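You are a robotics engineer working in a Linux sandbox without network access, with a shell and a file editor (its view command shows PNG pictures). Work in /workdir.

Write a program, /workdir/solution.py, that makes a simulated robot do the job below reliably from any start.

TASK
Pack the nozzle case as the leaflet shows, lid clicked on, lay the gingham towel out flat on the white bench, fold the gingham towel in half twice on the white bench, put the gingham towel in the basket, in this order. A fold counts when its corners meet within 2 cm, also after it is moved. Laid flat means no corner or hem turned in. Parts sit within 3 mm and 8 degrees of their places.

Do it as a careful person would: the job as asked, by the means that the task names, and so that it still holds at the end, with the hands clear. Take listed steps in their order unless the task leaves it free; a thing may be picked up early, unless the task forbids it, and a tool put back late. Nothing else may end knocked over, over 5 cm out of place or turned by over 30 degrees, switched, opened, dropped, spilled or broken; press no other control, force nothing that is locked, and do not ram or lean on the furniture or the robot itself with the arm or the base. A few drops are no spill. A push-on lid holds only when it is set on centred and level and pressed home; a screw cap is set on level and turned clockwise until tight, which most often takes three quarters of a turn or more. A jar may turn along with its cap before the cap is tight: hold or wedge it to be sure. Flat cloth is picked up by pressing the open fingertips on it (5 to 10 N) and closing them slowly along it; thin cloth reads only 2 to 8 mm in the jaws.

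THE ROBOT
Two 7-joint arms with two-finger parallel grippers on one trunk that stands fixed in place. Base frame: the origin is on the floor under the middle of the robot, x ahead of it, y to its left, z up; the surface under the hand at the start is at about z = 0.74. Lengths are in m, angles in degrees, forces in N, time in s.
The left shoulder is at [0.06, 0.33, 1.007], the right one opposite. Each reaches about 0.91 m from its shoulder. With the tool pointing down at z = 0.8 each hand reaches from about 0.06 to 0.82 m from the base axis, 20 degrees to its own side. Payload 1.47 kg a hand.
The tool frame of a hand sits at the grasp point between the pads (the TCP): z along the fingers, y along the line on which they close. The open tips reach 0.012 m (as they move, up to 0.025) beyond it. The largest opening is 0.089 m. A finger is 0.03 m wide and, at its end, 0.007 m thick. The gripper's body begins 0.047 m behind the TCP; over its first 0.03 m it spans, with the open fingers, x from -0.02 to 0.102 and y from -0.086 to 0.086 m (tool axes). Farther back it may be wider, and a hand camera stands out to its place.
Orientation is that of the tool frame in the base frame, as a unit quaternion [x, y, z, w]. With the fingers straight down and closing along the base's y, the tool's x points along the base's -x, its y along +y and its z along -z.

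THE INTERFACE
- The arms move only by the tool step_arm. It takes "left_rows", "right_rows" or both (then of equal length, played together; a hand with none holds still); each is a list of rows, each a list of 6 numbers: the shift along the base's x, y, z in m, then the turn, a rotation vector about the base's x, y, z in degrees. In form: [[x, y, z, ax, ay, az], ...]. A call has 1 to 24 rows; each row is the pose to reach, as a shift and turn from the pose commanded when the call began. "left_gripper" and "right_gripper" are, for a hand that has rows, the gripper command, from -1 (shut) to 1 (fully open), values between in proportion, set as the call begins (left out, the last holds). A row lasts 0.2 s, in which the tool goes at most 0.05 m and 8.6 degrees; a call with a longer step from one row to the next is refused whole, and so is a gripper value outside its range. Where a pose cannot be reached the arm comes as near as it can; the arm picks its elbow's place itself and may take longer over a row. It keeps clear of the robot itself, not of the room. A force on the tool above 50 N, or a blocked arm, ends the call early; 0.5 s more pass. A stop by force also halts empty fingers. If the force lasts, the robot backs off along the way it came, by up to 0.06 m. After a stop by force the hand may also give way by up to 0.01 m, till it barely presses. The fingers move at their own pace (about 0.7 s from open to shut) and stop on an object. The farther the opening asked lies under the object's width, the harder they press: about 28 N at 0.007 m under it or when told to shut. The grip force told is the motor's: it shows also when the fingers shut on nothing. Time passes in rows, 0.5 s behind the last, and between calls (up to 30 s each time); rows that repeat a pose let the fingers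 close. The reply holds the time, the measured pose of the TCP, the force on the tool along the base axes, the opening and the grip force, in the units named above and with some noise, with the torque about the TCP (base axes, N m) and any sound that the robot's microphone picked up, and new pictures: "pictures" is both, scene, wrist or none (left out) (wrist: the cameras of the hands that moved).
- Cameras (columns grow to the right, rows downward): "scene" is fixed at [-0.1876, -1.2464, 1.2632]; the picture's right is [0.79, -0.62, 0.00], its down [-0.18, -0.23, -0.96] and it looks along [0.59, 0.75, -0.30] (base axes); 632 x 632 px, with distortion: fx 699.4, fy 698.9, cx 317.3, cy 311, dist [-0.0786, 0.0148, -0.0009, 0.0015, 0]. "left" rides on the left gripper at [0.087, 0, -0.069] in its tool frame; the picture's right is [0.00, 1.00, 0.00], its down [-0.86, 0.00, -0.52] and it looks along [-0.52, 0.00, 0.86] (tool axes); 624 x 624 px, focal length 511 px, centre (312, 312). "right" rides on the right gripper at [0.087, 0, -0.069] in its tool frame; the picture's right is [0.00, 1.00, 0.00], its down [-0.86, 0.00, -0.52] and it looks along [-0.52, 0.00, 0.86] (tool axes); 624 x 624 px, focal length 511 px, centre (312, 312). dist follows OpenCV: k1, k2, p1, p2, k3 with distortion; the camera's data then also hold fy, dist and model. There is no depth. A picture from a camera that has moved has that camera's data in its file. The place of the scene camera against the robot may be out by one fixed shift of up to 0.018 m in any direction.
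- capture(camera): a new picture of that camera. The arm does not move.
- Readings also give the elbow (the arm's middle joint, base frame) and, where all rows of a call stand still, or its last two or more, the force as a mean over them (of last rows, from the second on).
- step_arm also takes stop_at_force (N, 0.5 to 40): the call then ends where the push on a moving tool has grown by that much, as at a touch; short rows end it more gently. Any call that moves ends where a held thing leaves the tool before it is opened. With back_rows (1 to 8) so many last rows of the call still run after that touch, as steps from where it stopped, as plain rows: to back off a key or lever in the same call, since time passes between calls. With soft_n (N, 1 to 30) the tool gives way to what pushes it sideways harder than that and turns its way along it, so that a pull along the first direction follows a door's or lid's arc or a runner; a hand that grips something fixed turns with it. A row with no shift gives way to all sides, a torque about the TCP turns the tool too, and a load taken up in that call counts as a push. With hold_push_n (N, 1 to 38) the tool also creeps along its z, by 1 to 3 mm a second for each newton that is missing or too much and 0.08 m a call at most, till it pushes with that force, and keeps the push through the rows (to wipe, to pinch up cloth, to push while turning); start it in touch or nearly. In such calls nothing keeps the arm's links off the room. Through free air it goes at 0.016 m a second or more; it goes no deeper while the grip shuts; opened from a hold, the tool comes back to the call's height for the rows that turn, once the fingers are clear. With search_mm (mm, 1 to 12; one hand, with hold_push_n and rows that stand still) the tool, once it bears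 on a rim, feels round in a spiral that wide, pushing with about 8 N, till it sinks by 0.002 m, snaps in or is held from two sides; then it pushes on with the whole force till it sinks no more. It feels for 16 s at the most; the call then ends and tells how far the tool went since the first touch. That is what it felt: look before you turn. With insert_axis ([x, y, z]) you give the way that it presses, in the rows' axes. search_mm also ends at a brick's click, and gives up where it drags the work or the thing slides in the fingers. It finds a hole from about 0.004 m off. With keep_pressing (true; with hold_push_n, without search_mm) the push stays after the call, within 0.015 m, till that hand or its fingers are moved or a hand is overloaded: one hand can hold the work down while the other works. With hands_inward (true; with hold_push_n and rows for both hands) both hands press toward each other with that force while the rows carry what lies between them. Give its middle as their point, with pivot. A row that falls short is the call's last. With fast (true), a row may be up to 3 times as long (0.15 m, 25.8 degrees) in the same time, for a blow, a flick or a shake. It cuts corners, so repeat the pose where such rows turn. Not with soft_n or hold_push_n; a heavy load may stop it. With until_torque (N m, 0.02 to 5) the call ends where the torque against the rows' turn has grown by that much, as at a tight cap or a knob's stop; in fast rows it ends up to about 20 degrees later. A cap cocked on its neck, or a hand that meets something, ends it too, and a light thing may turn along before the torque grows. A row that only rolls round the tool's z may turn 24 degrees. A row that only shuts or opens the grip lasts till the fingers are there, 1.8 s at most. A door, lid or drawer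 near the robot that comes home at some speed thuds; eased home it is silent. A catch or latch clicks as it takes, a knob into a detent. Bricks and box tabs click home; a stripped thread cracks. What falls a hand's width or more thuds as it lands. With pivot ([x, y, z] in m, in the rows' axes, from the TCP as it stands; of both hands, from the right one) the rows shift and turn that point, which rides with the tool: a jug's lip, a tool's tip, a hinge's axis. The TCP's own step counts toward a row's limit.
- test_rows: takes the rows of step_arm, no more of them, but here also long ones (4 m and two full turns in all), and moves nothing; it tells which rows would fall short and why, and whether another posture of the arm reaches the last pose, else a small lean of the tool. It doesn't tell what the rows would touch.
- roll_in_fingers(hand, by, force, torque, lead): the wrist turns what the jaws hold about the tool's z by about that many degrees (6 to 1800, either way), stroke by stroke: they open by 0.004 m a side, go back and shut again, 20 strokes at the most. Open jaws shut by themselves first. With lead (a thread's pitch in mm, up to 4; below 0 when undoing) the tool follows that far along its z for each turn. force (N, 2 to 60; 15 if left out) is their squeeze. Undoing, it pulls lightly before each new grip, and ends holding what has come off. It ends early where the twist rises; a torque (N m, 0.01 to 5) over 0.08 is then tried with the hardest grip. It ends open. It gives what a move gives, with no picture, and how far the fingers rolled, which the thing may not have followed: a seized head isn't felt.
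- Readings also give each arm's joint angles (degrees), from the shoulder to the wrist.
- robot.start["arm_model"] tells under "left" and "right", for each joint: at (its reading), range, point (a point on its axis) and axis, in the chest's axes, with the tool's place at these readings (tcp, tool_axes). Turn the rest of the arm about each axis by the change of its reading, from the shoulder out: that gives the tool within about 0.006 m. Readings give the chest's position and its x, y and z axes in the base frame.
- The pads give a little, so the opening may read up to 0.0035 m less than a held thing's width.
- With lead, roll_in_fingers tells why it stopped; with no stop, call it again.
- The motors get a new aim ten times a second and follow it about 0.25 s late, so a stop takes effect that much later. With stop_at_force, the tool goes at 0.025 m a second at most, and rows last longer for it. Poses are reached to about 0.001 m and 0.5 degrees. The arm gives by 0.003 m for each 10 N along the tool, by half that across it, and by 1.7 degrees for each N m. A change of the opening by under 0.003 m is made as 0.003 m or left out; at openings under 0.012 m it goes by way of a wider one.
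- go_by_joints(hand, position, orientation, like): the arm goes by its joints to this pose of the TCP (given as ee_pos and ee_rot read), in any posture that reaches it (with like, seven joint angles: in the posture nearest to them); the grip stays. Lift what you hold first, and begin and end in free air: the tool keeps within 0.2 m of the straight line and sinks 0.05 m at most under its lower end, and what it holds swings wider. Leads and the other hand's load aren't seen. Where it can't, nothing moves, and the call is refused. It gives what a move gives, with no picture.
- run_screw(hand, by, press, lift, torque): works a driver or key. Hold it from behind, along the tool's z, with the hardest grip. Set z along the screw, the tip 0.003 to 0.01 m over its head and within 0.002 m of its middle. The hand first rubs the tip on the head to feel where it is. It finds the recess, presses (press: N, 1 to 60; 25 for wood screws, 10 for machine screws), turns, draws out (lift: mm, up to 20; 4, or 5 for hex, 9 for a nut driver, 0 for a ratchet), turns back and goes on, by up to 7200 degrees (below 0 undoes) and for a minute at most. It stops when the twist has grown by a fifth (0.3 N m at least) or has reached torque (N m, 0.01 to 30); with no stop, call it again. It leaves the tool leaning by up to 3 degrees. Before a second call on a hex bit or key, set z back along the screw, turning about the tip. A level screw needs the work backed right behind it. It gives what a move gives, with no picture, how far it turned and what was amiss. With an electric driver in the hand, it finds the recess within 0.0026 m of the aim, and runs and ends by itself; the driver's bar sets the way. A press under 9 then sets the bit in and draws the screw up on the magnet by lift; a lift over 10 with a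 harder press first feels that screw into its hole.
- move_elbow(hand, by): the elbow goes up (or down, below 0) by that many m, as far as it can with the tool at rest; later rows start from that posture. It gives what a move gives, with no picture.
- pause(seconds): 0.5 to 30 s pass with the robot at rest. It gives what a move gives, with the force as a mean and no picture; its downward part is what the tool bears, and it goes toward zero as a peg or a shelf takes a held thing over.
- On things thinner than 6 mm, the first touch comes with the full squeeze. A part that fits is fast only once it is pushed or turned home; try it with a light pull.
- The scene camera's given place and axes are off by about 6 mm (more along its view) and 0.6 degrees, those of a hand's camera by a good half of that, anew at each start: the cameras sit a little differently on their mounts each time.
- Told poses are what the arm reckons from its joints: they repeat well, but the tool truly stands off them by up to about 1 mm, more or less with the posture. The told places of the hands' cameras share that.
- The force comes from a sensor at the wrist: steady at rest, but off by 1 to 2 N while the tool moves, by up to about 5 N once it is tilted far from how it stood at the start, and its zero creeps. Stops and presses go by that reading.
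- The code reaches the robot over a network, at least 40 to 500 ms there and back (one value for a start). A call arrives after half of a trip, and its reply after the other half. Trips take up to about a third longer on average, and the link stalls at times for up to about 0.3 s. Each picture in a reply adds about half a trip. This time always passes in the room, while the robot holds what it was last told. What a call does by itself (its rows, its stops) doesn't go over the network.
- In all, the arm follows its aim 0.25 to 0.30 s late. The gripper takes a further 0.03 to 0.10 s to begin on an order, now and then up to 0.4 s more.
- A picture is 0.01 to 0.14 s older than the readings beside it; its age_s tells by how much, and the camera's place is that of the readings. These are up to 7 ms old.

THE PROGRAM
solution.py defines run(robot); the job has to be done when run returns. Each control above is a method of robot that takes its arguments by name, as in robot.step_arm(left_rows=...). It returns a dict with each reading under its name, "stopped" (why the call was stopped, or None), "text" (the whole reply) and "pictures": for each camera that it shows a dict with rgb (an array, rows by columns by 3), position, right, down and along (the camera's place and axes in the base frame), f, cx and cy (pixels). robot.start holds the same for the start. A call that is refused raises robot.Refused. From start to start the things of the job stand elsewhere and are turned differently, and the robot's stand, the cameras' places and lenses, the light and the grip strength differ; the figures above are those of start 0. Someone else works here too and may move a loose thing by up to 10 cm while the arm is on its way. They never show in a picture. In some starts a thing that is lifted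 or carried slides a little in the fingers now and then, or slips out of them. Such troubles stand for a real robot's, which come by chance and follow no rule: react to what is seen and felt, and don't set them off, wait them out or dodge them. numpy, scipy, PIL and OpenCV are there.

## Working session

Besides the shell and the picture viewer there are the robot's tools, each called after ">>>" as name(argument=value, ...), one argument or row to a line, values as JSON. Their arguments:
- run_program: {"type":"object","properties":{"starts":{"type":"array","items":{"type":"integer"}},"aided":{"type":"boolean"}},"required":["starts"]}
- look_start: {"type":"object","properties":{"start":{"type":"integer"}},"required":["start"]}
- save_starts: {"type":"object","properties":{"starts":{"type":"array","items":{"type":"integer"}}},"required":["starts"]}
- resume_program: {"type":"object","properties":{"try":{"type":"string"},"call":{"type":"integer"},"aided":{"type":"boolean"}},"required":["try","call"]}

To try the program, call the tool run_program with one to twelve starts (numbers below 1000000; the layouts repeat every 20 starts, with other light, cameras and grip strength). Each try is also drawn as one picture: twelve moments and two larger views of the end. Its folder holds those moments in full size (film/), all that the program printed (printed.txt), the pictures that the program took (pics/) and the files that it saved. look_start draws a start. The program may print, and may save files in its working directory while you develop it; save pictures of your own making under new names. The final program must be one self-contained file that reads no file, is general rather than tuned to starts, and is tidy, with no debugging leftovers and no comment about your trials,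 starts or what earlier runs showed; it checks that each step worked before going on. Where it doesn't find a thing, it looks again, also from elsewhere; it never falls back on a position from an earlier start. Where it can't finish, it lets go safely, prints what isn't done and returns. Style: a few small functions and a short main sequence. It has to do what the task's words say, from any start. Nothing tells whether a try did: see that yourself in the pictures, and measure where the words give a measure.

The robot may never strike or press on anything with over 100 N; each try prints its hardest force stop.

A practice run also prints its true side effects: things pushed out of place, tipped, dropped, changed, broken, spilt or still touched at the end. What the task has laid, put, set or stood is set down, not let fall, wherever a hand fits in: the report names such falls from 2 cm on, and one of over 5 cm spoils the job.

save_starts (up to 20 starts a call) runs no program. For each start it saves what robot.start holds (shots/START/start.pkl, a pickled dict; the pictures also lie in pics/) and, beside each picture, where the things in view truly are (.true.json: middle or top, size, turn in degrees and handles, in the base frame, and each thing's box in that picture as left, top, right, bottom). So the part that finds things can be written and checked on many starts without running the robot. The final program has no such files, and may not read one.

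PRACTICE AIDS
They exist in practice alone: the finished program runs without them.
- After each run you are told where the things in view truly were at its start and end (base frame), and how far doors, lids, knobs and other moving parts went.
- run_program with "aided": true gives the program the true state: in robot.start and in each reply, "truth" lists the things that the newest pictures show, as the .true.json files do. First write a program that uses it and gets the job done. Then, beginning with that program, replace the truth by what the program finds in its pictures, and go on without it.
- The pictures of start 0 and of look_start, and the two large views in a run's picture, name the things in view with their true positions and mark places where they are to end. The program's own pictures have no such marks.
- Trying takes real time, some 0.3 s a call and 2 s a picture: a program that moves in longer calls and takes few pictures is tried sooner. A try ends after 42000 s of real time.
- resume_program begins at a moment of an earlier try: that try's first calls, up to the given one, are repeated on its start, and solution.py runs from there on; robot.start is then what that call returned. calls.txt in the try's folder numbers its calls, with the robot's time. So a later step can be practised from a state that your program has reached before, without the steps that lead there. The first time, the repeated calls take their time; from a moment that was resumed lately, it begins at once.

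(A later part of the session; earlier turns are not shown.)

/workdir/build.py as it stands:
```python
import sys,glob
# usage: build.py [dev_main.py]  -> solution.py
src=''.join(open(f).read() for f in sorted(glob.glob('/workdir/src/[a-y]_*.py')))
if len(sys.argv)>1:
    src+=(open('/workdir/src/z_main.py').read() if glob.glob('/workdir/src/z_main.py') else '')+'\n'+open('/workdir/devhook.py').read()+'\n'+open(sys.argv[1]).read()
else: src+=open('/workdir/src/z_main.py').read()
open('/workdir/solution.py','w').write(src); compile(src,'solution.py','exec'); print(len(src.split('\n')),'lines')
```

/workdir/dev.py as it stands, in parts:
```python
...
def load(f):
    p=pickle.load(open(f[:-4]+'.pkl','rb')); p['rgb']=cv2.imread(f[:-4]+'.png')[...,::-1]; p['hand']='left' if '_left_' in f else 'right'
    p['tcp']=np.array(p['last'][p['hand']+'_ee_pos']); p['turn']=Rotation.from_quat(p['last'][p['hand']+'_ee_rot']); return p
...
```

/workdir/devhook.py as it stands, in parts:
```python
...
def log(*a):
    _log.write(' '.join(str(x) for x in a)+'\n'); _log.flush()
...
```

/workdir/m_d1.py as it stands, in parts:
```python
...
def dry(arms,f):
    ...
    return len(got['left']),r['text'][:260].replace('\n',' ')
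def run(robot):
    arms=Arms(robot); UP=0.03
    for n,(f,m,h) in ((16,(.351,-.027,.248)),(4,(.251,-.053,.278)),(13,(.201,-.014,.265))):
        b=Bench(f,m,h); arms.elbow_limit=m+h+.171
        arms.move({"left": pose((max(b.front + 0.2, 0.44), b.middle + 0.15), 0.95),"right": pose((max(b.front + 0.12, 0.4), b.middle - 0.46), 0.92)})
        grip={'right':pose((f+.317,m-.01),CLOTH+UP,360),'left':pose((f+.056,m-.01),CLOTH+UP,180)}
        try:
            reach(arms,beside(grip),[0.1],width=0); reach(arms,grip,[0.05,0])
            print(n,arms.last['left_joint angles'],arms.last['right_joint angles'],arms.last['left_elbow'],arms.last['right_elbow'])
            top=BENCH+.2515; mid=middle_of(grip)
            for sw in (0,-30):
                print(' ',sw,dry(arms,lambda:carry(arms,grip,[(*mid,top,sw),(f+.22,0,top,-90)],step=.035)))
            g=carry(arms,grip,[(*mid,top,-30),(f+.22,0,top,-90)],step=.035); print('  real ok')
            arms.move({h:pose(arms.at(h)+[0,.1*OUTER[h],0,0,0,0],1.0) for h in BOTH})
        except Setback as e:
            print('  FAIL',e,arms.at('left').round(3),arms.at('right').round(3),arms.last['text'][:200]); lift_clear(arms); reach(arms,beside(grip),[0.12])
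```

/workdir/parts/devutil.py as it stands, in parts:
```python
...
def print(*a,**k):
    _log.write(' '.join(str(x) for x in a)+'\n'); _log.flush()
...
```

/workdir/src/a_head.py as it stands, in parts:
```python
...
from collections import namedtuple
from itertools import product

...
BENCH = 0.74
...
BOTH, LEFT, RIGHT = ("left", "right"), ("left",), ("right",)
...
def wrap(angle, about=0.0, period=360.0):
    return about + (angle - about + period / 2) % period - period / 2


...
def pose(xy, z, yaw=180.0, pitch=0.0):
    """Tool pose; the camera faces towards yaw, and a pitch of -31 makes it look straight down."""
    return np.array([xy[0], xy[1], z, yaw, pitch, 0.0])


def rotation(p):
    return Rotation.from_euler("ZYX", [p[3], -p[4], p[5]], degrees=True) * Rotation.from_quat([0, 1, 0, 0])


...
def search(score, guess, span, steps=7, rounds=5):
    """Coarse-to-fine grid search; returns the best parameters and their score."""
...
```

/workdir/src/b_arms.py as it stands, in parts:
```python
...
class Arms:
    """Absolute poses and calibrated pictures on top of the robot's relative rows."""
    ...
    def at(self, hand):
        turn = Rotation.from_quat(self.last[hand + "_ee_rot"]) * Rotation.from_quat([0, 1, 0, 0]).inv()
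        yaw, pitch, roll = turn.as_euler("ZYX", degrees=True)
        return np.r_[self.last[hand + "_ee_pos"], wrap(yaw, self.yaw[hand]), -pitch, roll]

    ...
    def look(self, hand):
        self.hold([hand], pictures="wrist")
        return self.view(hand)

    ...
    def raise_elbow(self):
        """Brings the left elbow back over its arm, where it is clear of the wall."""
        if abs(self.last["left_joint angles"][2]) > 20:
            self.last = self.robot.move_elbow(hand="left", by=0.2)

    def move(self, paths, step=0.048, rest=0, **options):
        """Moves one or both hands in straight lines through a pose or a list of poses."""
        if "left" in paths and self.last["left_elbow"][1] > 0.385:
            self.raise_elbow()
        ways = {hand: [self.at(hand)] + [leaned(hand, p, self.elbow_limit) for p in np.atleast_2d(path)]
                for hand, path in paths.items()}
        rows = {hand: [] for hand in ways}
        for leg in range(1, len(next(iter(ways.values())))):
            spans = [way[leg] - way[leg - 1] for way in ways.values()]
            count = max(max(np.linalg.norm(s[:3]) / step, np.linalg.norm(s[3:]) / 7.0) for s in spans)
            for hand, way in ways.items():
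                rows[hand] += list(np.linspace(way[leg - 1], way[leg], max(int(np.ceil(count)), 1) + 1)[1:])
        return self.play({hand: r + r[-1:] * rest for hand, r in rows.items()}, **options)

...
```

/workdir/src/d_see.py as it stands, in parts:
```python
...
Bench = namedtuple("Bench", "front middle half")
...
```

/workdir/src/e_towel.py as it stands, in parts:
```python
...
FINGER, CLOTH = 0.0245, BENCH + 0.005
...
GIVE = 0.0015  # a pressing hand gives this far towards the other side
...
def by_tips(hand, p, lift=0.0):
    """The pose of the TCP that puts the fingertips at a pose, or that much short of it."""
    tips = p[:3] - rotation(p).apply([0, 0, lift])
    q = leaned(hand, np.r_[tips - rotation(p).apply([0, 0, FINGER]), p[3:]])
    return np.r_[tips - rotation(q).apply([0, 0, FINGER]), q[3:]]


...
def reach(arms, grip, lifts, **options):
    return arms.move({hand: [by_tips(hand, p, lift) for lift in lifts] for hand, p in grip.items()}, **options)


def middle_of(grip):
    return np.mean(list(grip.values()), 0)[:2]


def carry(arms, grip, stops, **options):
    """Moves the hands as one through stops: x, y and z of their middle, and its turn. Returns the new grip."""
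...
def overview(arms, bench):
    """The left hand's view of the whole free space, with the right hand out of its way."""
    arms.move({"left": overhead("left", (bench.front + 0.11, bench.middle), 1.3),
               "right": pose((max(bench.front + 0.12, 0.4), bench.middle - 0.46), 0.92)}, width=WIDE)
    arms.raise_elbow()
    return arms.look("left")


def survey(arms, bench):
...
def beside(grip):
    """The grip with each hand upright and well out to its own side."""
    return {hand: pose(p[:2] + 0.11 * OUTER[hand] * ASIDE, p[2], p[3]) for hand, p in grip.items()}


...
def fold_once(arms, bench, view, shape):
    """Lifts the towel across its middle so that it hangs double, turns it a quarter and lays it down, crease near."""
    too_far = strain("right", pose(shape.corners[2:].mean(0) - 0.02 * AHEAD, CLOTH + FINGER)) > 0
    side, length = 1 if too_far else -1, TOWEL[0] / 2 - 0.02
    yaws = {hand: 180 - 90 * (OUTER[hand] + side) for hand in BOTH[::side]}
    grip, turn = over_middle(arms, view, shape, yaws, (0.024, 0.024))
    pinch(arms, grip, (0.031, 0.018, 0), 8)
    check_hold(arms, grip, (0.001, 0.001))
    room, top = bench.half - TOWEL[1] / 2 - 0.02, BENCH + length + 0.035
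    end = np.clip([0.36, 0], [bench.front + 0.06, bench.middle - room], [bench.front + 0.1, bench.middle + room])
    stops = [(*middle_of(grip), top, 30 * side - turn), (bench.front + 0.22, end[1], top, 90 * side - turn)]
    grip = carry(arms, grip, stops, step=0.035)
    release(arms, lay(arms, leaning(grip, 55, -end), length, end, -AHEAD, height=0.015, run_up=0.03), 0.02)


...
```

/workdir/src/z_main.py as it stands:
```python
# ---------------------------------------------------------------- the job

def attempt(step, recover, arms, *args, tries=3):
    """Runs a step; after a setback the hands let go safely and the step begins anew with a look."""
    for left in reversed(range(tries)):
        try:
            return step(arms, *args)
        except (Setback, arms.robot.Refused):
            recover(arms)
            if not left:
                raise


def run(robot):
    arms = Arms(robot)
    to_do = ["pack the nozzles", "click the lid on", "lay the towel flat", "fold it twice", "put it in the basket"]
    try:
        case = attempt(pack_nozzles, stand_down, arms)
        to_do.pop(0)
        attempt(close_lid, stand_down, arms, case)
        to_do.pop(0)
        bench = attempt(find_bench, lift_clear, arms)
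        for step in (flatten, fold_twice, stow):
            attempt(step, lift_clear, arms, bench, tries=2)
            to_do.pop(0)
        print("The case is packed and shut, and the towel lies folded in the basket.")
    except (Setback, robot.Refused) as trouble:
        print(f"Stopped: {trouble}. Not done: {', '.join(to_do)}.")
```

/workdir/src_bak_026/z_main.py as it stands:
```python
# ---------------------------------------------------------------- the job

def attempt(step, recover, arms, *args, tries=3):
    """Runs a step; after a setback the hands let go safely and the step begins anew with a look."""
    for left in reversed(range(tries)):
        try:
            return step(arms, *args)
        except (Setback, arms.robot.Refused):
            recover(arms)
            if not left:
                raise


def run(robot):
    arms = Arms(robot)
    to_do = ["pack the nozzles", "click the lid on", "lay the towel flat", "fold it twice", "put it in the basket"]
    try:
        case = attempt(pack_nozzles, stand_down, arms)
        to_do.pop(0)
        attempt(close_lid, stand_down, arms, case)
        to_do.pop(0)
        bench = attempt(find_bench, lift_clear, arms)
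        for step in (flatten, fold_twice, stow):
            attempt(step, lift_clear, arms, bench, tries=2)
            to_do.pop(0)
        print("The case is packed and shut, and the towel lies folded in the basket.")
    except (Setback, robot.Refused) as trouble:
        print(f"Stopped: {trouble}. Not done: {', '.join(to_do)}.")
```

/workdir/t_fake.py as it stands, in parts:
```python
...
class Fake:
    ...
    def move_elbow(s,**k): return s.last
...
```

```bash
cd /workdir && python3 - <<'EOF'
s=open('m_d1.py').read()
s=s[:s.index('def run(')]+'''def run(robot):
    arms=Arms(robot); UP=0.025; f,m,h=.351,-.027,.248
    b=Bench(f,m,h); arms.elbow_limit=m+h+.171
    def show(t): print(t,arms.last['left_joint angles'],arms.last['right_joint angles'],np.round(arms.last['left_elbow'],2),np.round(arms.last['right_elbow'],2))
    grip={'right':pose((.668,-.037),CLOTH+UP,360),'left':pose((.407,-.037),CLOTH+UP,180)}
    reach(arms,beside(grip),[0.1],width=0)
    for hand,like in (('right',[-138.8,-57.8,154.7,67.4,24.7,59.4,-165.7]),('left',[-101.8,-29.7,147.4,119.2,26.6,38.3,28.0])):
        p=by_tips(hand,beside(grip)[hand],.1)
        try: arms.last=robot.go_by_joints(hand=hand,position=p[:3].tolist(),orientation=rotation(p).as_quat().tolist(),like=like)
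        except robot.Refused as e: print('refused',str(e)[:200])
    show('by joints'); reach(arms,grip,[0.05,0]); show('down')
    top=BENCH+.2515; mid=middle_of(grip)
    for k in range(2):
        for sw in (0,-15,-30):
            print(' ',sw,dry(arms,lambda:carry(arms,grip,[(*mid,top,sw),(f+.22,0,top,-90)],step=.035)))
        if k: break
        arms.last=robot.move_elbow(hand='right',by=.2); show('elbow r'); arms.last=robot.move_elbow(hand='left',by=.2); show('elbow l')
'''
open('m_d2.py','w').write(s)
EOF
python3 build.py m_d2.py; grep -h "w0.040\|w0.042" runs/026_start11*/log.txt | grep "y3[56][0-9]\|y-\?[0-9] " | grep "0.849\|0.850" | cut -c1-200
```

```text
1144 lines
    195.5 r[0.6223, 0.0496, 0.8495]y359 F[0.2, -0.2, -0.1] o40.0 e[0.28, -0.2, 1.16] l[0.3616, 0.0539, 0.8489]y179 F[-0.1, -0.1, 0.2] o40.0 e[0.1, 0.3, 1.3] w0.040  
    205.6 r[0.6123, -0.0099, 0.8492]y357 F[-0.4, 0.2, -0.4] o40.4 e[0.32, -0.31, 1.16] l[0.3508, 0.0024, 0.8491]y177 F[0.3, 0.1, -0.2] o40.0 e[0.11, 0.27, 1.3] w0.040  
    209.1 r[0.5729, 0.1647, 0.8509]y359 F[-0.1, 0.0, 0.4] o40.0 e[0.26, -0.15, 1.13] l[0.3111, 0.1709, 0.8494]y179 F[0.1, 0.5, -0.3] o39.7 e[-0.02, 0.33, 1.29] w0.040  
    257.9 r[0.5653, 0.1758, 0.8504]y361 F[-0.1, 0.4, 0.2] o39.7 e[0.26, -0.15, 1.12] l[0.3047, 0.1723, 0.8503]y181 F[0.1, 0.2, -0.3] o40.0 e[-0.03, 0.33, 1.29] w0.040  
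    206.2 r[0.5712, 0.1221, 0.8487]y360 F[-0.2, -0.2, -0.7] o40.0 e[0.27, -0.18, 1.15] l[0.3071, 0.12, 0.8501]y180 F[-0.3, -0.2, 0.2] o39.6 e[0.02, 0.33, 1.3] w0.040  
    221.5 r[0.6609, 0.0047, 0.8504]y357 F[0.1, -0.2, 0.1] o39.6 e[0.31, -0.23, 1.14] l[0.3993, 0.0161, 0.8491]y177 F[-0.1, 0.0, 0.2] o39.6 e[0.14, 0.28, 1.29] w0.040  
    192.4 r[0.5225, -0.0072, 0.8495]y361 F[-0.3, 0.1, -0.2] o40.0 e[0.31, -0.37, 1.17] l[0.2587, -0.0112, 0.8491]y181 F[-0.5, 0.0, 0.2] o40.0 e[0.08, 0.3, 1.3] w0.040  
    222.7 l[0.7148, 0.0987, 0.8499]y3 F[0.3, 0.1, 0.1] o40.5 e[0.32, 0.27, 1.13] r[0.4554, 0.0857, 0.8493]y183 F[0.2, 0.0, 0.2] o40.0 e[0.19, -0.21, 1.25] w0.040  
    289.8 r[0.6693, -0.0395, 0.8499]y360 F[-0.2, -0.6, -0.1] o40.4 e[0.27, -0.18, 1.15] l[0.4077, -0.0383, 0.8499]y180 F[-0.5, 0.8, 0.8] o40.0 e[0.11, 0.2, 1.27] w0.040  
    207.7 r[0.6258, 0.0815, 0.8498]y359 F[-0.2, -0.1, -0.7] o40.3 e[0.29, -0.18, 1.12] l[0.366, 0.0863, 0.849]y179 F[-0.3, -0.2, -0.1] o40.0 e[0.08, 0.31, 1.3] w0.040  
    233.0 r[0.516, 0.1256, 0.8501]y358 F[0.3, -0.6, -0.5] o40.0 e[0.24, -0.18, 1.19] l[0.2546, 0.1358, 0.8495]y177 F[0.4, 0.0, 0.1] o40.3 e[-0.02, 0.38, 1.29] w0.040  
```

>>> run_program(
  starts=[1116],
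  aided=true,
)

```text
start 1116: the program crashed; ended at 22 s after 6 calls; force stops 0; side effects: none; picture: runs/040_start1116/film.png
truly, at the start (base frame, m): nozzle case middle [0.601, -0.38, 0.76], turned -90.0 degrees; large piping nozzle middle [0.516, -0.316, 0.764], turned -90.0 degrees; large piping nozzle middle [0.451, -0.359, 0.764], turned -90.0 degrees; large piping nozzle middle [0.516, -0.402, 0.764], turned -90.0 degrees; large piping nozzle middle [0.451, -0.445, 0.764], turned -90.0 degrees; small piping nozzle middle [0.451, -0.316, 0.759], turned -90.0 degrees; small piping nozzle middle [0.516, -0.359, 0.759], turned -90.0 degrees; small piping nozzle middle [0.451, -0.402, 0.759], turned -90.0 degrees; small piping nozzle middle [0.516, -0.445, 0.759], turned -90.0 degrees; nozzle case lid middle [0.686, -0.38, 0.769], turned -90.0 degrees; gingham towel middle [0.554, -0.027, 0.762], its own corners [[0.541, -0.003, 0.741], [0.623, -0.15, 0.745], [0.474, -0.132, 0.741], [0.517, 0.143, 0.761]], 21% lying open; white bench top [0.696, -0.005, 0.74], turned -90.0 degrees; draining tray middle [0.561, -0.38, 0.744], turned -90.0 degrees; basket middle [0.541, 0.351, 0.762], turned -99.0 degrees
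truly, at the end (base frame, m): nozzle case middle [0.601, -0.38, 0.76], turned -90.0 degrees; large piping nozzle middle [0.516, -0.316, 0.764], turned -90.0 degrees; large piping nozzle middle [0.451, -0.359, 0.764], turned -90.0 degrees; large piping nozzle middle [0.516, -0.402, 0.764], turned -90.0 degrees; large piping nozzle middle [0.451, -0.445, 0.764], turned -90.0 degrees; small piping nozzle middle [0.451, -0.316, 0.759], turned -90.0 degrees; small piping nozzle middle [0.516, -0.359, 0.759], turned -90.0 degrees; small piping nozzle middle [0.451, -0.402, 0.759], turned -90.0 degrees; small piping nozzle middle [0.516, -0.445, 0.759], turned -90.0 degrees; nozzle case lid middle [0.686, -0.38, 0.769], turned -90.0 degrees; gingham towel middle [0.554, -0.027, 0.762], its own corners [[0.541, -0.003, 0.741], [0.623, -0.15, 0.745], [0.474, -0.132, 0.741], [0.517, 0.143, 0.761]], 21% lying open; white bench top [0.696, -0.005, 0.74], turned -90.0 degrees; nozzle leaflet middle [0.901, -0.041, 0.873], turned -83.0 degrees; draining tray middle [0.561, -0.38, 0.744], turned -90.0 degrees; basket middle [0.541, 0.351, 0.762], turned -99.0 degrees
by joints [-84.3, 3.1, 121.2, 131.5, -3.5, 50.4, 39.3] [-140.0, -40.8, 146.2, 77.5, 22.7, 68.5, -175.3] [0.1  0.31 1.3 ] [ 0.25 -0.21  1.2 ]
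Traceback (most recent call last):
  File "solution.py", line 1137, in run
    show('by joints'); reach(arms,grip,[0.05,0]); show('down')
                       ~~~~~^^^^^^^^^^^^^^^^^^^^
  File "solution.py", line 641, in reach
    return arms.move({hand: [by_tips(hand, p, lift) for lift in lifts] for hand, p in grip.items()}, **options)
           ~~~~~~~~~^^^^^^^^^^^^^^^^^^^^^^^^^^^^^^^^^^^^^^^^^^^^^^^^^^^^^^^^^^^^^^^^^^^^^^^^^^^^^^^^^^^^^^^^^^^
  File "solution.py", line 205, in move
    return self.play({hand: r + r[-1:] * rest for hand, r in rows.items()}, **options)
           ~~~~~~~~~^^^^^^^^^^^^^^^^^^^^^^^^^^^^^^^^^^^^^^^^^^^^^^^^^^^^^^^^^^^^^^^^^^
  File "solution.py", line 1106, in play
    try: return _play(self,rows,width,**o)
                ~~~~~^^^^^^^^^^^^^^^^^^^^^
  File "solution.py", line 185, in play
    raise Setback("a pose was out of reach")
<run_path>.Setback: a pose was out of reach
```

```bash
cd /workdir && cat runs/040_start1116/log.txt | cut -c1-250; cat runs/040_start1116/calls.txt; python3 - <<'EOF'
import pickle,glob,numpy as np
for d in sorted(glob.glob('/workdir/runs/026_start11*')):
    for f in sorted(glob.glob(d+'/*pinched1.pkl'))[:1]:
        l=pickle.load(open(f,'rb'))['last']; print(d[-4:],l['left_joint angles'],l['right_joint angles'],l["right joints allow a turn about the tool's z of"],l["left joints allow a turn about the tool's z of"])
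s=pickle.load(open('/workdir/shots/0/start.pkl','rb')); print([j['range'] for j in s['arm_model']['right']['joints']] if 'joints' in s['arm_model']['right'] else s['arm_model']['right'])
EOF
```

```text
    12.7 r[0.6678, -0.1482, 0.8939]y360 F[-0.1, -0.1, 0.2] o0.0 e[0.32, -0.39, 1.14] l[0.4068, 0.0733, 0.8944]y180 F[-0.2, 0.4, 0.2] o0.0 e[0.09, 0.3, 1.3] w0.000  
    22.1 r[0.6684, -0.0374, 0.8445]y360 F[-0.5, -0.4, -0.1] o0.0 e[0.27, -0.17, 1.15] l[0.4071, -0.0317, 0.847]y180 F[-0.3, 0.2, 0.1] o0.0 e[0.1, 0.19, 1.27]   
1 5.7 s step_arm
2 11.2 s step_arm
3 12.7 s step_arm
4 17.6 s go_by_joints
5 20.8 s go_by_joints
6 22.1 s step_arm
1101 [49.9, 11.7, -6.8, 141.8, 3.7, 26.1, 39.3] [28.6, 55.4, 8.7, 67.5, -8.8, 57.3, -140.8] [340.0, -40.0] [260.0, -180.0]
1102 [58.3, 15.9, -9.6, 135.3, 5.8, 28.8, 41.2] [-3.0, 58.8, 48.7, 81.0, -47.2, 60.8, -122.1] [340.0, -60.0] [260.0, -170.0]
1106 [10.6, -5.5, 22.7, 163.8, 5.6, 21.3, 27.3] [39.7, 65.1, 9.6, 50.4, -9.8, 62.8, -130.9] [320.0, -50.0] [200.0, -150.0]
1107 [22.0, -0.7, 18.6, 158.3, 0.4, 22.4, 40.4] [33.8, 57.0, 13.0, 65.1, -13.2, 58.8, -132.2] [330.0, -50.0] [210.0, -130.0]
1110 [26.9, 10.3, 14.0, 143.9, -5.3, 25.9, 45.2] [29.2, 56.6, 10.3, 65.7, -10.2, 58.0, -139.1] [340.0, -40.0] [260.0, -140.0]
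1111 [42.6, 5.3, 2.8, 150.7, -0.4, 23.7, 45.4] [33.4, 48.4, 5.7, 80.0, -5.5, 51.3, -138.6] [340.0, -50.0] [230.0, -130.0]
1112 [24.0, 19.9, 18.2, 130.2, -12.0, 30.8, 48.7] [18.0, 58.6, 19.1, 63.8, -18.7, 60.0, -139.4] [340.0, -40.0] [260.0, -180.0]
1113 [57.8, 9.7, 1.8, 144.4, -0.3, 25.2, 60.8] [162.9, -60.6, -114.1, 100.7, -62.4, 63.6, -109.6] [290.0, -70.0] [280.0, -120.0]
1114 [9.8, 62.9, 19.6, 56.1, -19.9, 63.1, -148.9] [42.3, 35.6, 4.3, 102.4, -3.7, 41.7, 45.6] [160.0, -250.0] [30.0, -260.0]
1116 [-101.8, -29.7, 147.4, 119.2, 26.6, 38.3, 28.0] [-138.8, -57.8, 154.7, 67.4, 24.7, 59.4, -165.7] [60.0, -20.0] [220.0, -170.0]
1117 [32.0, 9.0, 6.0, 145.5, -2.2, 25.3, 38.6] [29.4, 62.4, 13.0, 55.5, -13.0, 62.7, -137.2] [330.0, -40.0] [260.0, -140.0]
1118 [37.2, -9.3, 9.2, 168.1, 4.6, 21.3, 39.8] [37.6, 47.6, 10.4, 81.9, -9.9, 51.4, -127.0] [330.0, -60.0] [230.0, -160.0]
{'at': [60.54, -32.93, -45.61, 120.08, -23.02, 84.7, -157.92], 'range': [[-175.0, 175.0], [-116.0, 118.0], [-175.0, 175.0], [-3.0, 181.0], [-175.0, 175.0], [-95.0, 178.0], [-175.0, 175.0]], 'point': [[0.06, -0.33, 0.0], [0.06, -0.33, 0.0], [-0.0183, -0.4687, 0.2459], [0.0295, -0.4603, 0.2659], [0.3628, -0.3573, 0.3056], [0.3628, -0.3573, 0.3056], [0.4333, -0.3286, 0.2087]], 'axis': [[0.0, 0.0, 1.0], [-0.8707, 0.4918, 0.0], [-0.2674, -0.4734, 0.8393], [-0.3141, 0.8662, 0.3885], [0.9223, 0.3755, -0.0915], [-0.3771, 0.9262, -0.0009], [0.0011, -0.0006, -1.0]], 'slides': [False, False, False, False, False, False, False], 'tcp': [0.4335, -0.3287, 0.0589], 'tool_axes': [[-1.0, -0.0013, -0.0011], [-0.0013, 1.0, -0.0006], [0.0011, -0.0006, -1.0]]}
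```

```bash
cd /workdir && python3 - <<'EOF'
import pickle,glob,numpy as np
for d in ['026_start1116','026_start1113','026_start1102']:
    print(d)
    for f in sorted(glob.glob('/workdir/runs/'+d+'/*.pkl'))[:14]:
        l=pickle.load(open(f,'rb'))['last']; print(' ',f.split('/')[-1][:-4],l['time_s'],np.round(l['left_joint angles']).astype(int).tolist(),np.round(l['right_joint angles']).astype(int).tolist())
print('max |j3| per run')
for d in sorted(glob.glob('/workdir/runs/02[456]_start*')):
    J=np.array([[(l:=pickle.load(open(f,'rb'))['last'])['left_joint angles'][2],l['right_joint angles'][2]] for f in sorted(glob.glob(d+'/*.pkl'))])
    print(d[-9:].replace('start',''),np.abs(J).max(0).round().astype(int).tolist(),end='; ')
EOF
```

```text
026_start1116
  001_left_overview 14.3 [17, -30, 26, 114, -8, 70, 44] [-42, -18, 28, 142, 10, 55, -21]
  002_left_overview 18.6 [12, -9, 39, 96, -19, 72, 55] [-46, -3, 24, 128, 1, 55, -23]
  003_left_overview 22.5 [12, -9, 40, 96, -19, 72, 55] [-47, -3, 24, 128, 1, 55, -23]
  004_left_overview 67.6 [17, -9, 35, 97, -20, 72, 56] [-64, -4, 42, 128, 3, 55, -24]
  005_left_overview 88.3 [-14, -16, 60, 96, -9, 70, 48] [-89, -6, 66, 128, 7, 55, -28]
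  006_left_overview 131.5 [-10, -13, 58, 96, -12, 71, 50] [-126, 10, 106, 128, -12, 55, -14]
  007_left_overview 161.8 [-9, -14, 56, 96, -12, 70, 50] [-60, -3, 38, 128, 2, 55, -24]
  008_left_overview 210.8 [-12, -14, 59, 96, -11, 70, 49] [-62, -4, 39, 128, 3, 54, -24]
  009_left_overview 239.8 [-92, 7, 151, 95, -31, 76, 63] [-130, 8, 109, 128, -9, 55, -16]
  010_left_overview 257.4 [-96, 7, 155, 95, -30, 76, 63] [-127, 9, 106, 128, -10, 56, -14]
  011_left_overview 278.8 [-94, 7, 153, 95, -31, 76, 63] [-127, 9, 107, 128, -11, 55, -14]
  012_scene_pinched1 301.7 [-102, -30, 147, 119, 27, 38, 28] [-139, -58, 155, 67, 25, 59, -166]
  013_left_overview 320.0 [-81, 8, 142, 94, -32, 77, 64] [-105, -15, 80, 127, 17, 57, -36]
  014_left_overview 328.7 [-78, 9, 139, 95, -33, 77, 64] [-105, -15, 79, 127, 18, 57, -36]
026_start1113
  001_left_overview 13.9 [30, -27, 18, 114, -15, 71, 49] [-33, -17, 19, 142, 7, 55, -18]
  002_left_overview 17.2 [42, -35, 20, 117, -15, 80, 61] [-33, -21, 17, 145, 7, 55, -21]
  003_left_overview 21.2 [51, -23, 19, 109, -22, 82, 70] [-36, -16, 13, 141, 4, 55, -26]
  004_left_overview 23.8 [51, -23, 19, 108, -22, 82, 70] [-36, -16, 12, 142, 4, 55, -26]
  005_left_overview 66.9 [45, -24, 23, 108, -19, 82, 67] [-135, 35, 118, 140, -34, 63, 5]
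  006_left_overview 85.9 [38, -26, 27, 109, -17, 80, 66] [-134, 37, 117, 139, -36, 65, 6]
  007_left_overview 131.3 [39, -26, 27, 109, -17, 80, 66] [14, -19, -36, 141, -13, 56, -13]
  008_left_overview 160.5 [66, -22, 8, 108, -27, 84, 74] [43, -34, -60, 140, -33, 63, 4]
  009_left_overview 181.5 [55, -23, 16, 109, -23, 82, 71] [43, -34, -60, 140, -33, 63, 4]
  010_scene_pinched1 206.3 [58, 10, 2, 144, 0, 25, 61] [163, -61, -114, 101, -62, 64, -110]
  011_scene_hang1 215.7 [40, -11, -16, 138, -92, 22, 14] [78, -18, -50, 138, -97, 32, 14]
  012_scene_laid1 218.6 [62, 2, 12, 169, -101, 54, 80] [97, 2, -24, 169, -101, 52, 80]
  013_left_overview 228.5 [44, -25, 23, 109, -19, 81, 67] [53, -47, -66, 138, -45, 71, 13]
  014_left_xA_w12 244.4 [40, 24, -9, 123, 6, 33, 27] [89, 24, -29, 127, 20, 34, 45]
026_start1102
  001_left_overview 14.3 [17, -30, 27, 114, -8, 70, 44] [-30, -17, 17, 142, 6, 54, -18]
  002_left_overview 17.7 [32, -19, 22, 106, -19, 74, 56] [-33, -14, 13, 139, 4, 54, -23]
  003_left_overview 20.6 [32, -19, 22, 106, -19, 73, 56] [-33, -14, 13, 139, 4, 54, -23]
  004_left_overview 60.9 [24, -20, 27, 106, -16, 72, 54] [-60, -17, 38, 138, 12, 56, -30]
  005_left_overview 81.5 [41, -18, 14, 106, -22, 74, 59] [-72, -21, 49, 138, 19, 57, -36]
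  006_left_overview 123.8 [39, -18, 16, 106, -20, 74, 57] [-77, -22, 54, 138, 22, 58, -38]
  007_left_overview 152.4 [28, -20, 25, 106, -17, 72, 55] [-64, -18, 42, 139, 15, 56, -32]
  008_left_overview 170.3 [13, -22, 35, 106, -10, 71, 50] [-71, -20, 48, 138, 18, 57, -34]
  009_left_overview 193.7 [59, -17, 1, 105, -27, 76, 62] [-71, -20, 48, 138, 18, 57, -34]
  010_scene_pinched1 215.8 [58, 16, -10, 135, 6, 29, 41] [-3, 59, 49, 81, -47, 61, -122]
  011_scene_hang1 225.4 [42, 0, -22, 127, -90, 16, 12] [-74, -18, 87, 128, -71, 0, 3]
  012_scene_laid1 229.0 [68, 6, -11, 164, -116, 49, 79] [-22, 20, 75, 166, -120, 66, 70]
  013_left_overview 239.1 [41, -18, 14, 106, -22, 74, 58] [-117, 52, 110, 135, -50, 76, 20]
  014_left_xA_w18 255.6 [34, 32, -8, 108, 6, 39, 23] [-81, -37, 132, 117, 41, 44, 25]
max |j3| per run
_901 [49, 118]; _902 [55, 40]; _904 [56, 113]; _906 [125, 116]; _907 [34, 48]; _910 [29, 78]; _911 [54, 121]; _912 [49, 53]; _913 [28, 115]; _914 [28, 58]; _916 [56, 45]; _918 [28, 155]; 1001 [32, 38]; 1004 [44, 80]; 1006 [35, 33]; 1007 [23, 43]; 1008 [156, 146]; 1010 [35, 39]; 1011 [20, 37]; 1013 [53, 117]; 1014 [33, 41]; 1016 [152, 48]; 1017 [30, 39]; 1018 [38, 44]; 1101 [38, 36]; 1102 [37, 132]; 1106 [39, 45]; 1107 [37, 41]; 1110 [39, 42]; 1111 [27, 40]; 1112 [39, 35]; 1113 [34, 118]; 1114 [36, 44]; 1116 [155, 155]; 1117 [39, 38]; 1118 [24, 46]; 
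```

```bash
cd /workdir && python3 - <<'EOF'
p='src/b_arms.py'; s=open(p).read()
s=s.replace('''    def move(self, paths''','''    def unwind(self, hand):
        """Takes the twist out of an upper arm that has wound itself up; for a hand in free air at a yaw of 180."""
        joints, here = self.last[hand + "_joint angles"], self.at(hand)
        if abs(joints[2]) > 40:
            swing = float(wrap(joints[0] + joints[2]))
            with suppress(self.robot.Refused):
                self.last = self.robot.go_by_joints(hand=hand, position=here[:3].tolist(),
                                                    orientation=rotation(here).as_quat().tolist(),
                                                    like=[swing, -15, 0, joints[3], 0, joints[5], swing])

    def move(self, paths''')
open(p,'w').write(s)
p='src/a_head.py'; s=open(p).read()
s=s.replace("from itertools","from contextlib import suppress\nfrom itertools")
open(p,'w').write(s)
p='src/e_towel.py'; s=open(p).read()
s=s.replace('''    arms.raise_elbow()
    return arms.look("left")''','''    arms.raise_elbow()
    for hand in BOTH:
        arms.unwind(hand)
    return arms.look("left")''').replace("30 * side - turn","20 * side - turn")
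open(p,'w').write(s)
s=open('m_d1.py').read()
s=s[:s.index('def run(')]+'''def run(robot):
    arms=Arms(robot); UP=0.025; f,m,h=.351,-.027,.248
    b=Bench(f,m,h); arms.elbow_limit=m+h+.171
    def show(t): print(t,arms.last['time_s'],*[np.round(arms.last[h+'_joint angles']).astype(int).tolist() for h in BOTH],*[np.round(arms.last[h+'_elbow'],2) for h in BOTH],*[arms.at(h).round(3)[:4] for h in BOTH])
    overview(arms,b); show('first')
    for likes in (([-94,7,153,95,-31,76,63],[-127,9,107,128,-11,55,-14]),([-12,-14,59,96,-11,70,49],[-117,52,110,135,-50,76,20]),(None,[53,-47,-66,138,-45,71,13])):
        for hand,like in zip(BOTH,likes):
            if like is None: continue
            p=arms.at(hand)
            try: arms.last=robot.go_by_joints(hand=hand,position=p[:3].tolist(),orientation=rotation(p).as_quat().tolist(),like=like)
            except robot.Refused as e: print('refused',str(e)[:200])
        show('wound')
        for hand in BOTH: arms.unwind(hand)
        show('unwound')
    print(arms.last['text'][:300])
    arms.move({"left": pose((max(b.front + 0.2, 0.44), b.middle + 0.15), 0.95)})
    grip={'right':pose((.668,-.037),CLOTH+UP,360),'left':pose((.407,-.037),CLOTH+UP,180)}
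    reach(arms,beside(grip),[0.1],width=0); reach(arms,grip,[0.05,0]); show('down')
    top=BENCH+.2515; mid=middle_of(grip)
    for sw in (0,-20): print(' ',sw,dry(arms,lambda:carry(arms,grip,[(*mid,top,sw),(f+.22,0,top,-90)],step=.035)))
'''
open('m_d2.py','w').write(s)
EOF
python3 build.py m_d2.py
```

```text
1160 lines
```

>>> run_program(
  starts=[1116],
  aided=true,
)

```text
start 1116: the program ran to its end; ended at 47 s after 20 calls; force stops 0; side effects: none; picture: runs/041_start1116/film.png
truly, at the start (base frame, m): nozzle case middle [0.601, -0.38, 0.76], turned -90.0 degrees; large piping nozzle middle [0.516, -0.316, 0.764], turned -90.0 degrees; large piping nozzle middle [0.451, -0.359, 0.764], turned -90.0 degrees; large piping nozzle middle [0.516, -0.402, 0.764], turned -90.0 degrees; large piping nozzle middle [0.451, -0.445, 0.764], turned -90.0 degrees; small piping nozzle middle [0.451, -0.316, 0.759], turned -90.0 degrees; small piping nozzle middle [0.516, -0.359, 0.759], turned -90.0 degrees; small piping nozzle middle [0.451, -0.402, 0.759], turned -90.0 degrees; small piping nozzle middle [0.516, -0.445, 0.759], turned -90.0 degrees; nozzle case lid middle [0.686, -0.38, 0.769], turned -90.0 degrees; gingham towel middle [0.554, -0.027, 0.762], its own corners [[0.541, -0.003, 0.741], [0.623, -0.15, 0.745], [0.474, -0.132, 0.741], [0.517, 0.143, 0.761]], 21% lying open; white bench top [0.696, -0.005, 0.74], turned -90.0 degrees; draining tray middle [0.561, -0.38, 0.744], turned -90.0 degrees; basket middle [0.541, 0.351, 0.762], turned -99.0 degrees
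truly, at the end (base frame, m): nozzle case middle [0.601, -0.38, 0.76], turned -90.0 degrees; large piping nozzle middle [0.516, -0.316, 0.764], turned -90.0 degrees; large piping nozzle middle [0.451, -0.359, 0.764], turned -90.0 degrees; large piping nozzle middle [0.516, -0.402, 0.764], turned -90.0 degrees; large piping nozzle middle [0.451, -0.445, 0.764], turned -90.0 degrees; small piping nozzle middle [0.451, -0.316, 0.759], turned -90.0 degrees; small piping nozzle middle [0.516, -0.359, 0.759], turned -90.0 degrees; small piping nozzle middle [0.451, -0.402, 0.759], turned -90.0 degrees; small piping nozzle middle [0.516, -0.445, 0.759], turned -90.0 degrees; nozzle case lid middle [0.686, -0.38, 0.769], turned -90.0 degrees; gingham towel middle [0.554, -0.027, 0.762], its own corners [[0.541, -0.003, 0.741], [0.623, -0.15, 0.745], [0.474, -0.132, 0.741], [0.517, 0.143, 0.761]], 21% lying open; white bench top [0.696, -0.005, 0.74], turned -90.0 degrees; nozzle leaflet middle [0.901, -0.041, 0.873], turned -83.0 degrees; draining tray middle [0.561, -0.38, 0.744], turned -90.0 degrees; basket middle [0.541, 0.351, 0.762], turned -99.0 degrees
first 9.0 [16, -10, 35, 97, -20, 72, 54] [-54, -3, 32, 128, 2, 55, -22] [0.05 0.3  1.3 ] [ 0.1  -0.34  1.3 ] [  0.422  -0.027   1.197 179.928] [  0.471  -0.487   0.92  179.771]
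wound 14.5 [-87, 9, 147, 96, -32, 77, 62] [-121, 11, 103, 127, -13, 56, -10] [0.09 0.33 1.3 ] [ 0.08 -0.4   1.3 ] [  0.422  -0.028   1.197 179.929] [  0.471  -0.487   0.92  179.542]
unwound 20.9 [40, -8, 14, 96, -24, 73, 57] [-23, -2, 3, 128, 0, 55, -20] [0.06 0.31 1.3 ] [ 0.1  -0.34  1.3 ] [  0.422  -0.028   1.197 179.671] [  0.471  -0.486   0.92  179.769]
wound 25.7 [-12, -16, 57, 97, -9, 70, 47] [-106, 46, 99, 124, -48, 74, 16] [0.02 0.28 1.3 ] [ 0.05 -0.54  1.22] [  0.422  -0.028   1.197 179.636] [  0.471  -0.487   0.92  179.654]
unwound 30.6 [33, -8, 20, 96, -23, 73, 56] [-17, -2, -3, 127, -1, 55, -20] [0.06 0.31 1.3 ] [ 0.1  -0.34  1.3 ] [  0.422  -0.028   1.197 179.672] [  0.471  -0.487   0.92  179.883]
wound 33.2 [33, -8, 20, 96, -23, 73, 56] [71, -33, -82, 125, -37, 65, 8] [0.06 0.31 1.3 ] [ 0.06 -0.49  1.26] [  0.422  -0.028   1.197 179.672] [  0.471  -0.486   0.919 179.883]
unwound 35.9 [33, -8, 20, 96, -23, 73, 56] [-16, -2, -4, 127, -1, 55, -20] [0.06 0.31 1.3 ] [ 0.1  -0.35  1.3 ] [  0.422  -0.028   1.197 179.672] [  0.471  -0.486   0.919 179.996]
time_s: 35.9
left_ee_pos: [0.4219, -0.0277, 1.1968]
left_ee_rot: [0.964, -0.002, 0.266, -0.002]
left_contact_force: [-0.8, -0.3, 1.1]
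left_wrist_torque: [0.05, -0.01, 0.03]
left_opening: 0.0888
left_gripper_force: 0.0
left_joint angles: [32.7, -7.9, 20.5, 96.4, -22.7, 73.1, 56.4]
left_elbow: [0.0569
down 46.8 [33, 22, 14, 120, -8, 38, 52] [11, 55, 24, 67, -22, 62, -144] [0.18 0.23 1.26] [ 0.32 -0.26  1.14] [  0.406  -0.037   0.794 180.   ] [  0.667  -0.036   0.795 359.885]
  0 (21, 'every row is in reach')
  -20 (20, 'every row is in reach')
```

```bash
cd /workdir && cat runs/026_start1116/pics/246_left.json | head -c 600; echo; python3 - <<'EOF'
import glob,re,numpy as np,ast
def sp(C): return '%.0f/%.0f'%tuple(max(np.linalg.norm((a-b)[:k]) for a in C for b in C) for k in (2,3))
for d in sorted(glob.glob('/workdir/runs/02[3456]_start*')):
    C=None; out=[]
    for l in open(d+'/log.txt'):
        m=re.search(r'TRUE towel (\[\[.*\]\])',l)
        if m: C=np.array(ast.literal_eval(m.group(1)))*1000
        if l.startswith('STATE fold2 ') and not any(o.startswith('B') for o in out):
            R=(C-C.mean(0)).round().astype(int); out.append('B '+sp(C)+' x'+str(R[:,0].tolist())+' y'+str(R[:,1].tolist())+' z'+str((C[:,2]-740).round().astype(int).tolist()))
        if l.startswith('STATE basket'):
            R=(C-C.mean(0)).round().astype(int); out.append('K '+sp(C)+' y'+str(R[:,1].tolist()))
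        if l.startswith('MISS fold_again'): out.append('miss')
    if out: print(d[-13:].replace('start','').strip('s/'),*out)
EOF
for r in 027 028 029 030 031 032 033 034 035 036 037 038; do echo $r $(grep -v "^$" runs/${r}_start1111/printed.txt | tr '\n' ' ' | cut -c1-420); done
```

```text
{"position": [0.4577, -0.0351, 1.2997], "right": [0.0046, -1.0, 0.0016], "down": [-1.0, -0.0046, 0.0077], "along": [-0.0077, -0.0016, -1.0], "f": 510.8, "cx": 312.0, "cy": 312.0, "age_s": 0.039}
023_805 B 17/19 x[3, 0, -2, -1] y[9, -3, -7, 0] z[1, 1, 10, 11] K 7/12 y[2, -3, -3, 4]
024_901 B 28/28 x[2, 9, 7, -19] y[-14, 6, 3, 4] z[11, 11, 7, 7] K 24/28 y[-7, 3, -3, 7]
024_902 miss K 9/18 y[2, -2, -4, 4]
024_904 B 17/22 x[6, 0, 0, -6] y[10, -6, -5, 1] z[1, 2, 8, 17] K 12/16 y[6, -6, -4, 4]
024_906 miss
024_911 miss
024_912 B 13/19 x[3, -3, 1, -2] y[7, -2, -6, 2] z[1, 5, 7, 19] K 6/17 y[1, -2, -3, 3]
024_914 B 18/19 x[0, 4, 0, -2] y[-8, 1, 10, -3] z[7, 9, 2, 5] K 12/15 y[-2, 4, -2, 0]
024_916 B 132/132 x[50, -63, -29, 43] y[-8, 60, -41, -11] z[2, 1, 6, 7]
025_1001 B 13/13 x[4, -1, -2, 0] y[5, -3, -6, 3] z[2, 5, 7, 13] K 7/14 y[1, -3, -3, 4]
025_1004 B 10/17 x[4, -4, 0, -1] y[4, -1, -5, 3] z[3, 4, 6, 19] K 8/19 y[0, -4, -2, 4]
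025_1006 B 15/17 x[4, -4, -4, 2] y[7, -2, -6, 1] z[1, 1, 8, 13] K 9/16 y[1, -1, -3, 3]
025_1008 B 13/16 x[4, -4, -2, 3] y[5, -1, -6, 3] z[2, 1, 12, 13] K 8/15 y[0, -1, -2, 4]
025_1010 miss B 27/32 x[12, 0, -2, -10] y[8, -12, -10, 13] z[24, 4, 2, 6]
025_1011 miss miss miss miss miss miss miss miss miss miss miss miss miss
025_1013 B 13/22 x[4, 0, -2, 0] y[5, -1, -7, 3] z[1, 1, 1, 20] K 9/17 y[1, -2, -4, 4]
025_1014 miss
025_1017 B 14/21 x[5, -3, -1, -2] y[7, -1, -6, 1] z[1, 1, 1, 20] K 8/22 y[1, -1, -4, 4]
025_1018 B 33/33 x[7, -13, 3, 2] y[13, -13, 0, 0] z[2, 1, 7, 10]
026_1101 B 30/30 x[-1, -6, -3, 11] y[2, -6, -11, 15] z[1, 1, 9, 9] K 22/22 y[-2, -3, -7, 11]
026_1102 miss B 10/14 x[1, -4, 2, 1] y[5, -4, -2, 1] z[3, 6, 8, 16] K 5/13 y[1, -3, 0, 2]
026_1106 B 28/28 x[11, -14, 2, 1] y[15, 3, -9, -8] z[2, 1, 5, 11] K 14/16 y[7, -4, -5, 1]
026_1107 miss B 47/47 x[-10, -1, 1, 10] y[-17, -3, -5, 25] z[2, 4, 7, 9]
026_1110 B 8/14 x[0, -2, 0, 2] y[4, 0, -4, 1] z[1, 4, 9, 15] K 9/14 y[0, -3, -1, 5]
026_1111 miss
026_1112 B 29/30 x[-7, -15, 8, 13] y[12, -9, -3, 0] z[1, 1, 2, 7] K 22/23 y[6, -8, 0, 2]
026_1113 miss
026_1114 B 15/15 x[1, 3, 4, -7] y[-6, 1, 7, -3] z[9, 9, 6, 6] K 65/65 y[-15, 47, -15, -17]
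026_1117 B 13/13 x[2, -2, -2, 1] y[7, -2, -5, 0] z[3, 1, 2, 9] K 6/11 y[1, -2, -1, 3]
026_1118 miss
027 {'stages': [[34, 25, 16], [47, 35, 23, 13, 0]], 'off': [0, 0]} drawn [19.0, 19.0, 16.0, 17.0] open [4.3, 4.0, 4.3, 2.9] laid 11/13 end 11/13 [[1.0, 4.0, -5.0], [-2.0, 1.0, -5.0], [1.0, -7.0, 2.0], [1.0, 1.0, 7.0]]
028 {'stages': [[34, 25, 16], [47, 35, 23, 13, 0]], 'off': [5, 5], 'length': 0.136} drawn [29.0, 28.0, 8.0, 10.0] open [2.9, 3.6, 2.9, 2.9] laid 240/240 end 241/241 [[70.0, -12.0, -1.0], [-152.0, 80.0, -1.0], [32.0, -22.0, 2.0], [50.0, -46.0, 0.0]]
030 {'stages': [[50, 38, 26, 14, 0]], 'off': [5, 5], 'length': 0.136} drawn [27.0, 23.0, 19.0, 19.0] open [4.8, 4.3, 4.8, 4.0] laid 31/31 end 31/31 [[10.0, 15.0, -4.0], [-19.0, 4.0, -4.0], [4.0, -12.0, 1.0], [6.0, -7.0, 8.0]]
031 {'stages': [[43, 33, 23, 13, 0]], 'off': [5, 5], 'length': 0.136} drawn [14.0, 15.0, 17.0, 17.0] open [6.5, 6.7, 6.5, 6.7] laid 17/18 end 17/18 [[5.0, 8.0, -4.0], [-2.0, -2.0, -4.0], [-3.0, -7.0, 2.0], [1.0, 2.0, 7.0]]
032 {'stages': [[43, 33, 23, 13, 0]], 'off': [-5, -5], 'length': 0.136} drawn [22.0, 20.0, 5.0, 10.0] open [2.4, 4.0, 2.4, 2.4] laid 232/232 end 232/232 [[65.0, -15.0, -4.0], [-141.0, 83.0, -4.0], [3.0, -59.0, 5.0], [72.0, -9.0, 2.0]]
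033 {'stages': [[43, 33, 23, 13, 0]], 'off': [0, 0], 'length': 0.136} drawn [20.0, 20.0, 15.0, 15.0] open [5.3, 4.3, 5.3, 2.4] laid 16/17 end 16/17 [[2.0, 10.0, -4.0], [-6.0, -2.0, -4.0], [2.0, -6.0, 1.0], [4.0, -2.0, 8.0]]
034 {'stages': [[43, 34, 25, 17]], 'ease': 2, 'off': [-5, -5], 'length': 0.136} eased [17.0, 17.0, 12.0, 14.0] drawn [21.0, 21.0, 13.0, 15.0] open [3.2, 2.4, 3.2, 2.4] hung [3.2, 2.4] laid 19/20 end 20/21 [[2.0, 12.0, -5.0], [-4.0, 0.0, -5.0], [1.0, -8.0, 2.0], [1.0, -4.0, 8.0]]
035 {'stages': [[43, 34, 25, 17]], 'ease': -6, 'off': [-5, -5], 'length': 0.136} eased [17.0, 17.0, 13.0, 14.0] drawn [22.0, 22.0, 13.0, 14.0] open [3.2, 2.4, 3.2, 2.4] hung [3.2, 2.4] laid 20/21 end 20/21 [[-1.0, 11.0, -4.0], [-4.0, 3.0, -4.0], [2.0, -9.0, 1.0], [3.0, -4.0, 6.0]]
036 {'stages': [[46, 37, 29, 21]], 'ease': 2, 'off': [0, 0], 'length': 0.136, 'ni': 0.011} eased [15.0, 15.0, 14.0, 14.0] drawn [17.0, 17.0, 17.0, 17.0] open [4.3, 3.6, 4.3, 3.6] hung [4.3, 3.6] laid 17/18 end 17/19 [[4.0, 7.0, -5.0], [0.0, 1.0, -5.0], [-4.0, -8.0, 3.0], [-1.0, 0.0, 8.0]]
037 {'stages': [[46, 37, 29, 21]], 'ease': 2, 'off': [4, 4], 'length': 0.136, 'ni': 0.011} eased [14.0, 15.0, 12.0, 13.0] drawn [12.0, 13.0, 19.0, 20.0] open [5.3, 4.8, 5.3, 4.8] hung [5.3, 4.8] laid 15/16 end 15/17 [[4.0, 6.0, -5.0], [-1.0, -0.0, -5.0], [-4.0, -6.0, 2.0], [0.0, 0.0, 8.0]]
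038 {'stages': [[46, 37, 29, 21]], 'ease': 2, 'off': [-4, -4], 'length': 0.122, 'ni': 0.011} eased [17.0, 17.0, 13.0, 13.0] drawn [19.0, 17.0, 14.0, 16.0] open [2.4, 2.9, 2.4, 2.9] hung [2.4, 2.9] laid 139/139 end 140/140 [[32.0, -31.0, 2.0], [-53.0, 75.0, -2.0], [-24.0, -19.0, -2.0], [45.0, -25.0, 4.0]]
```

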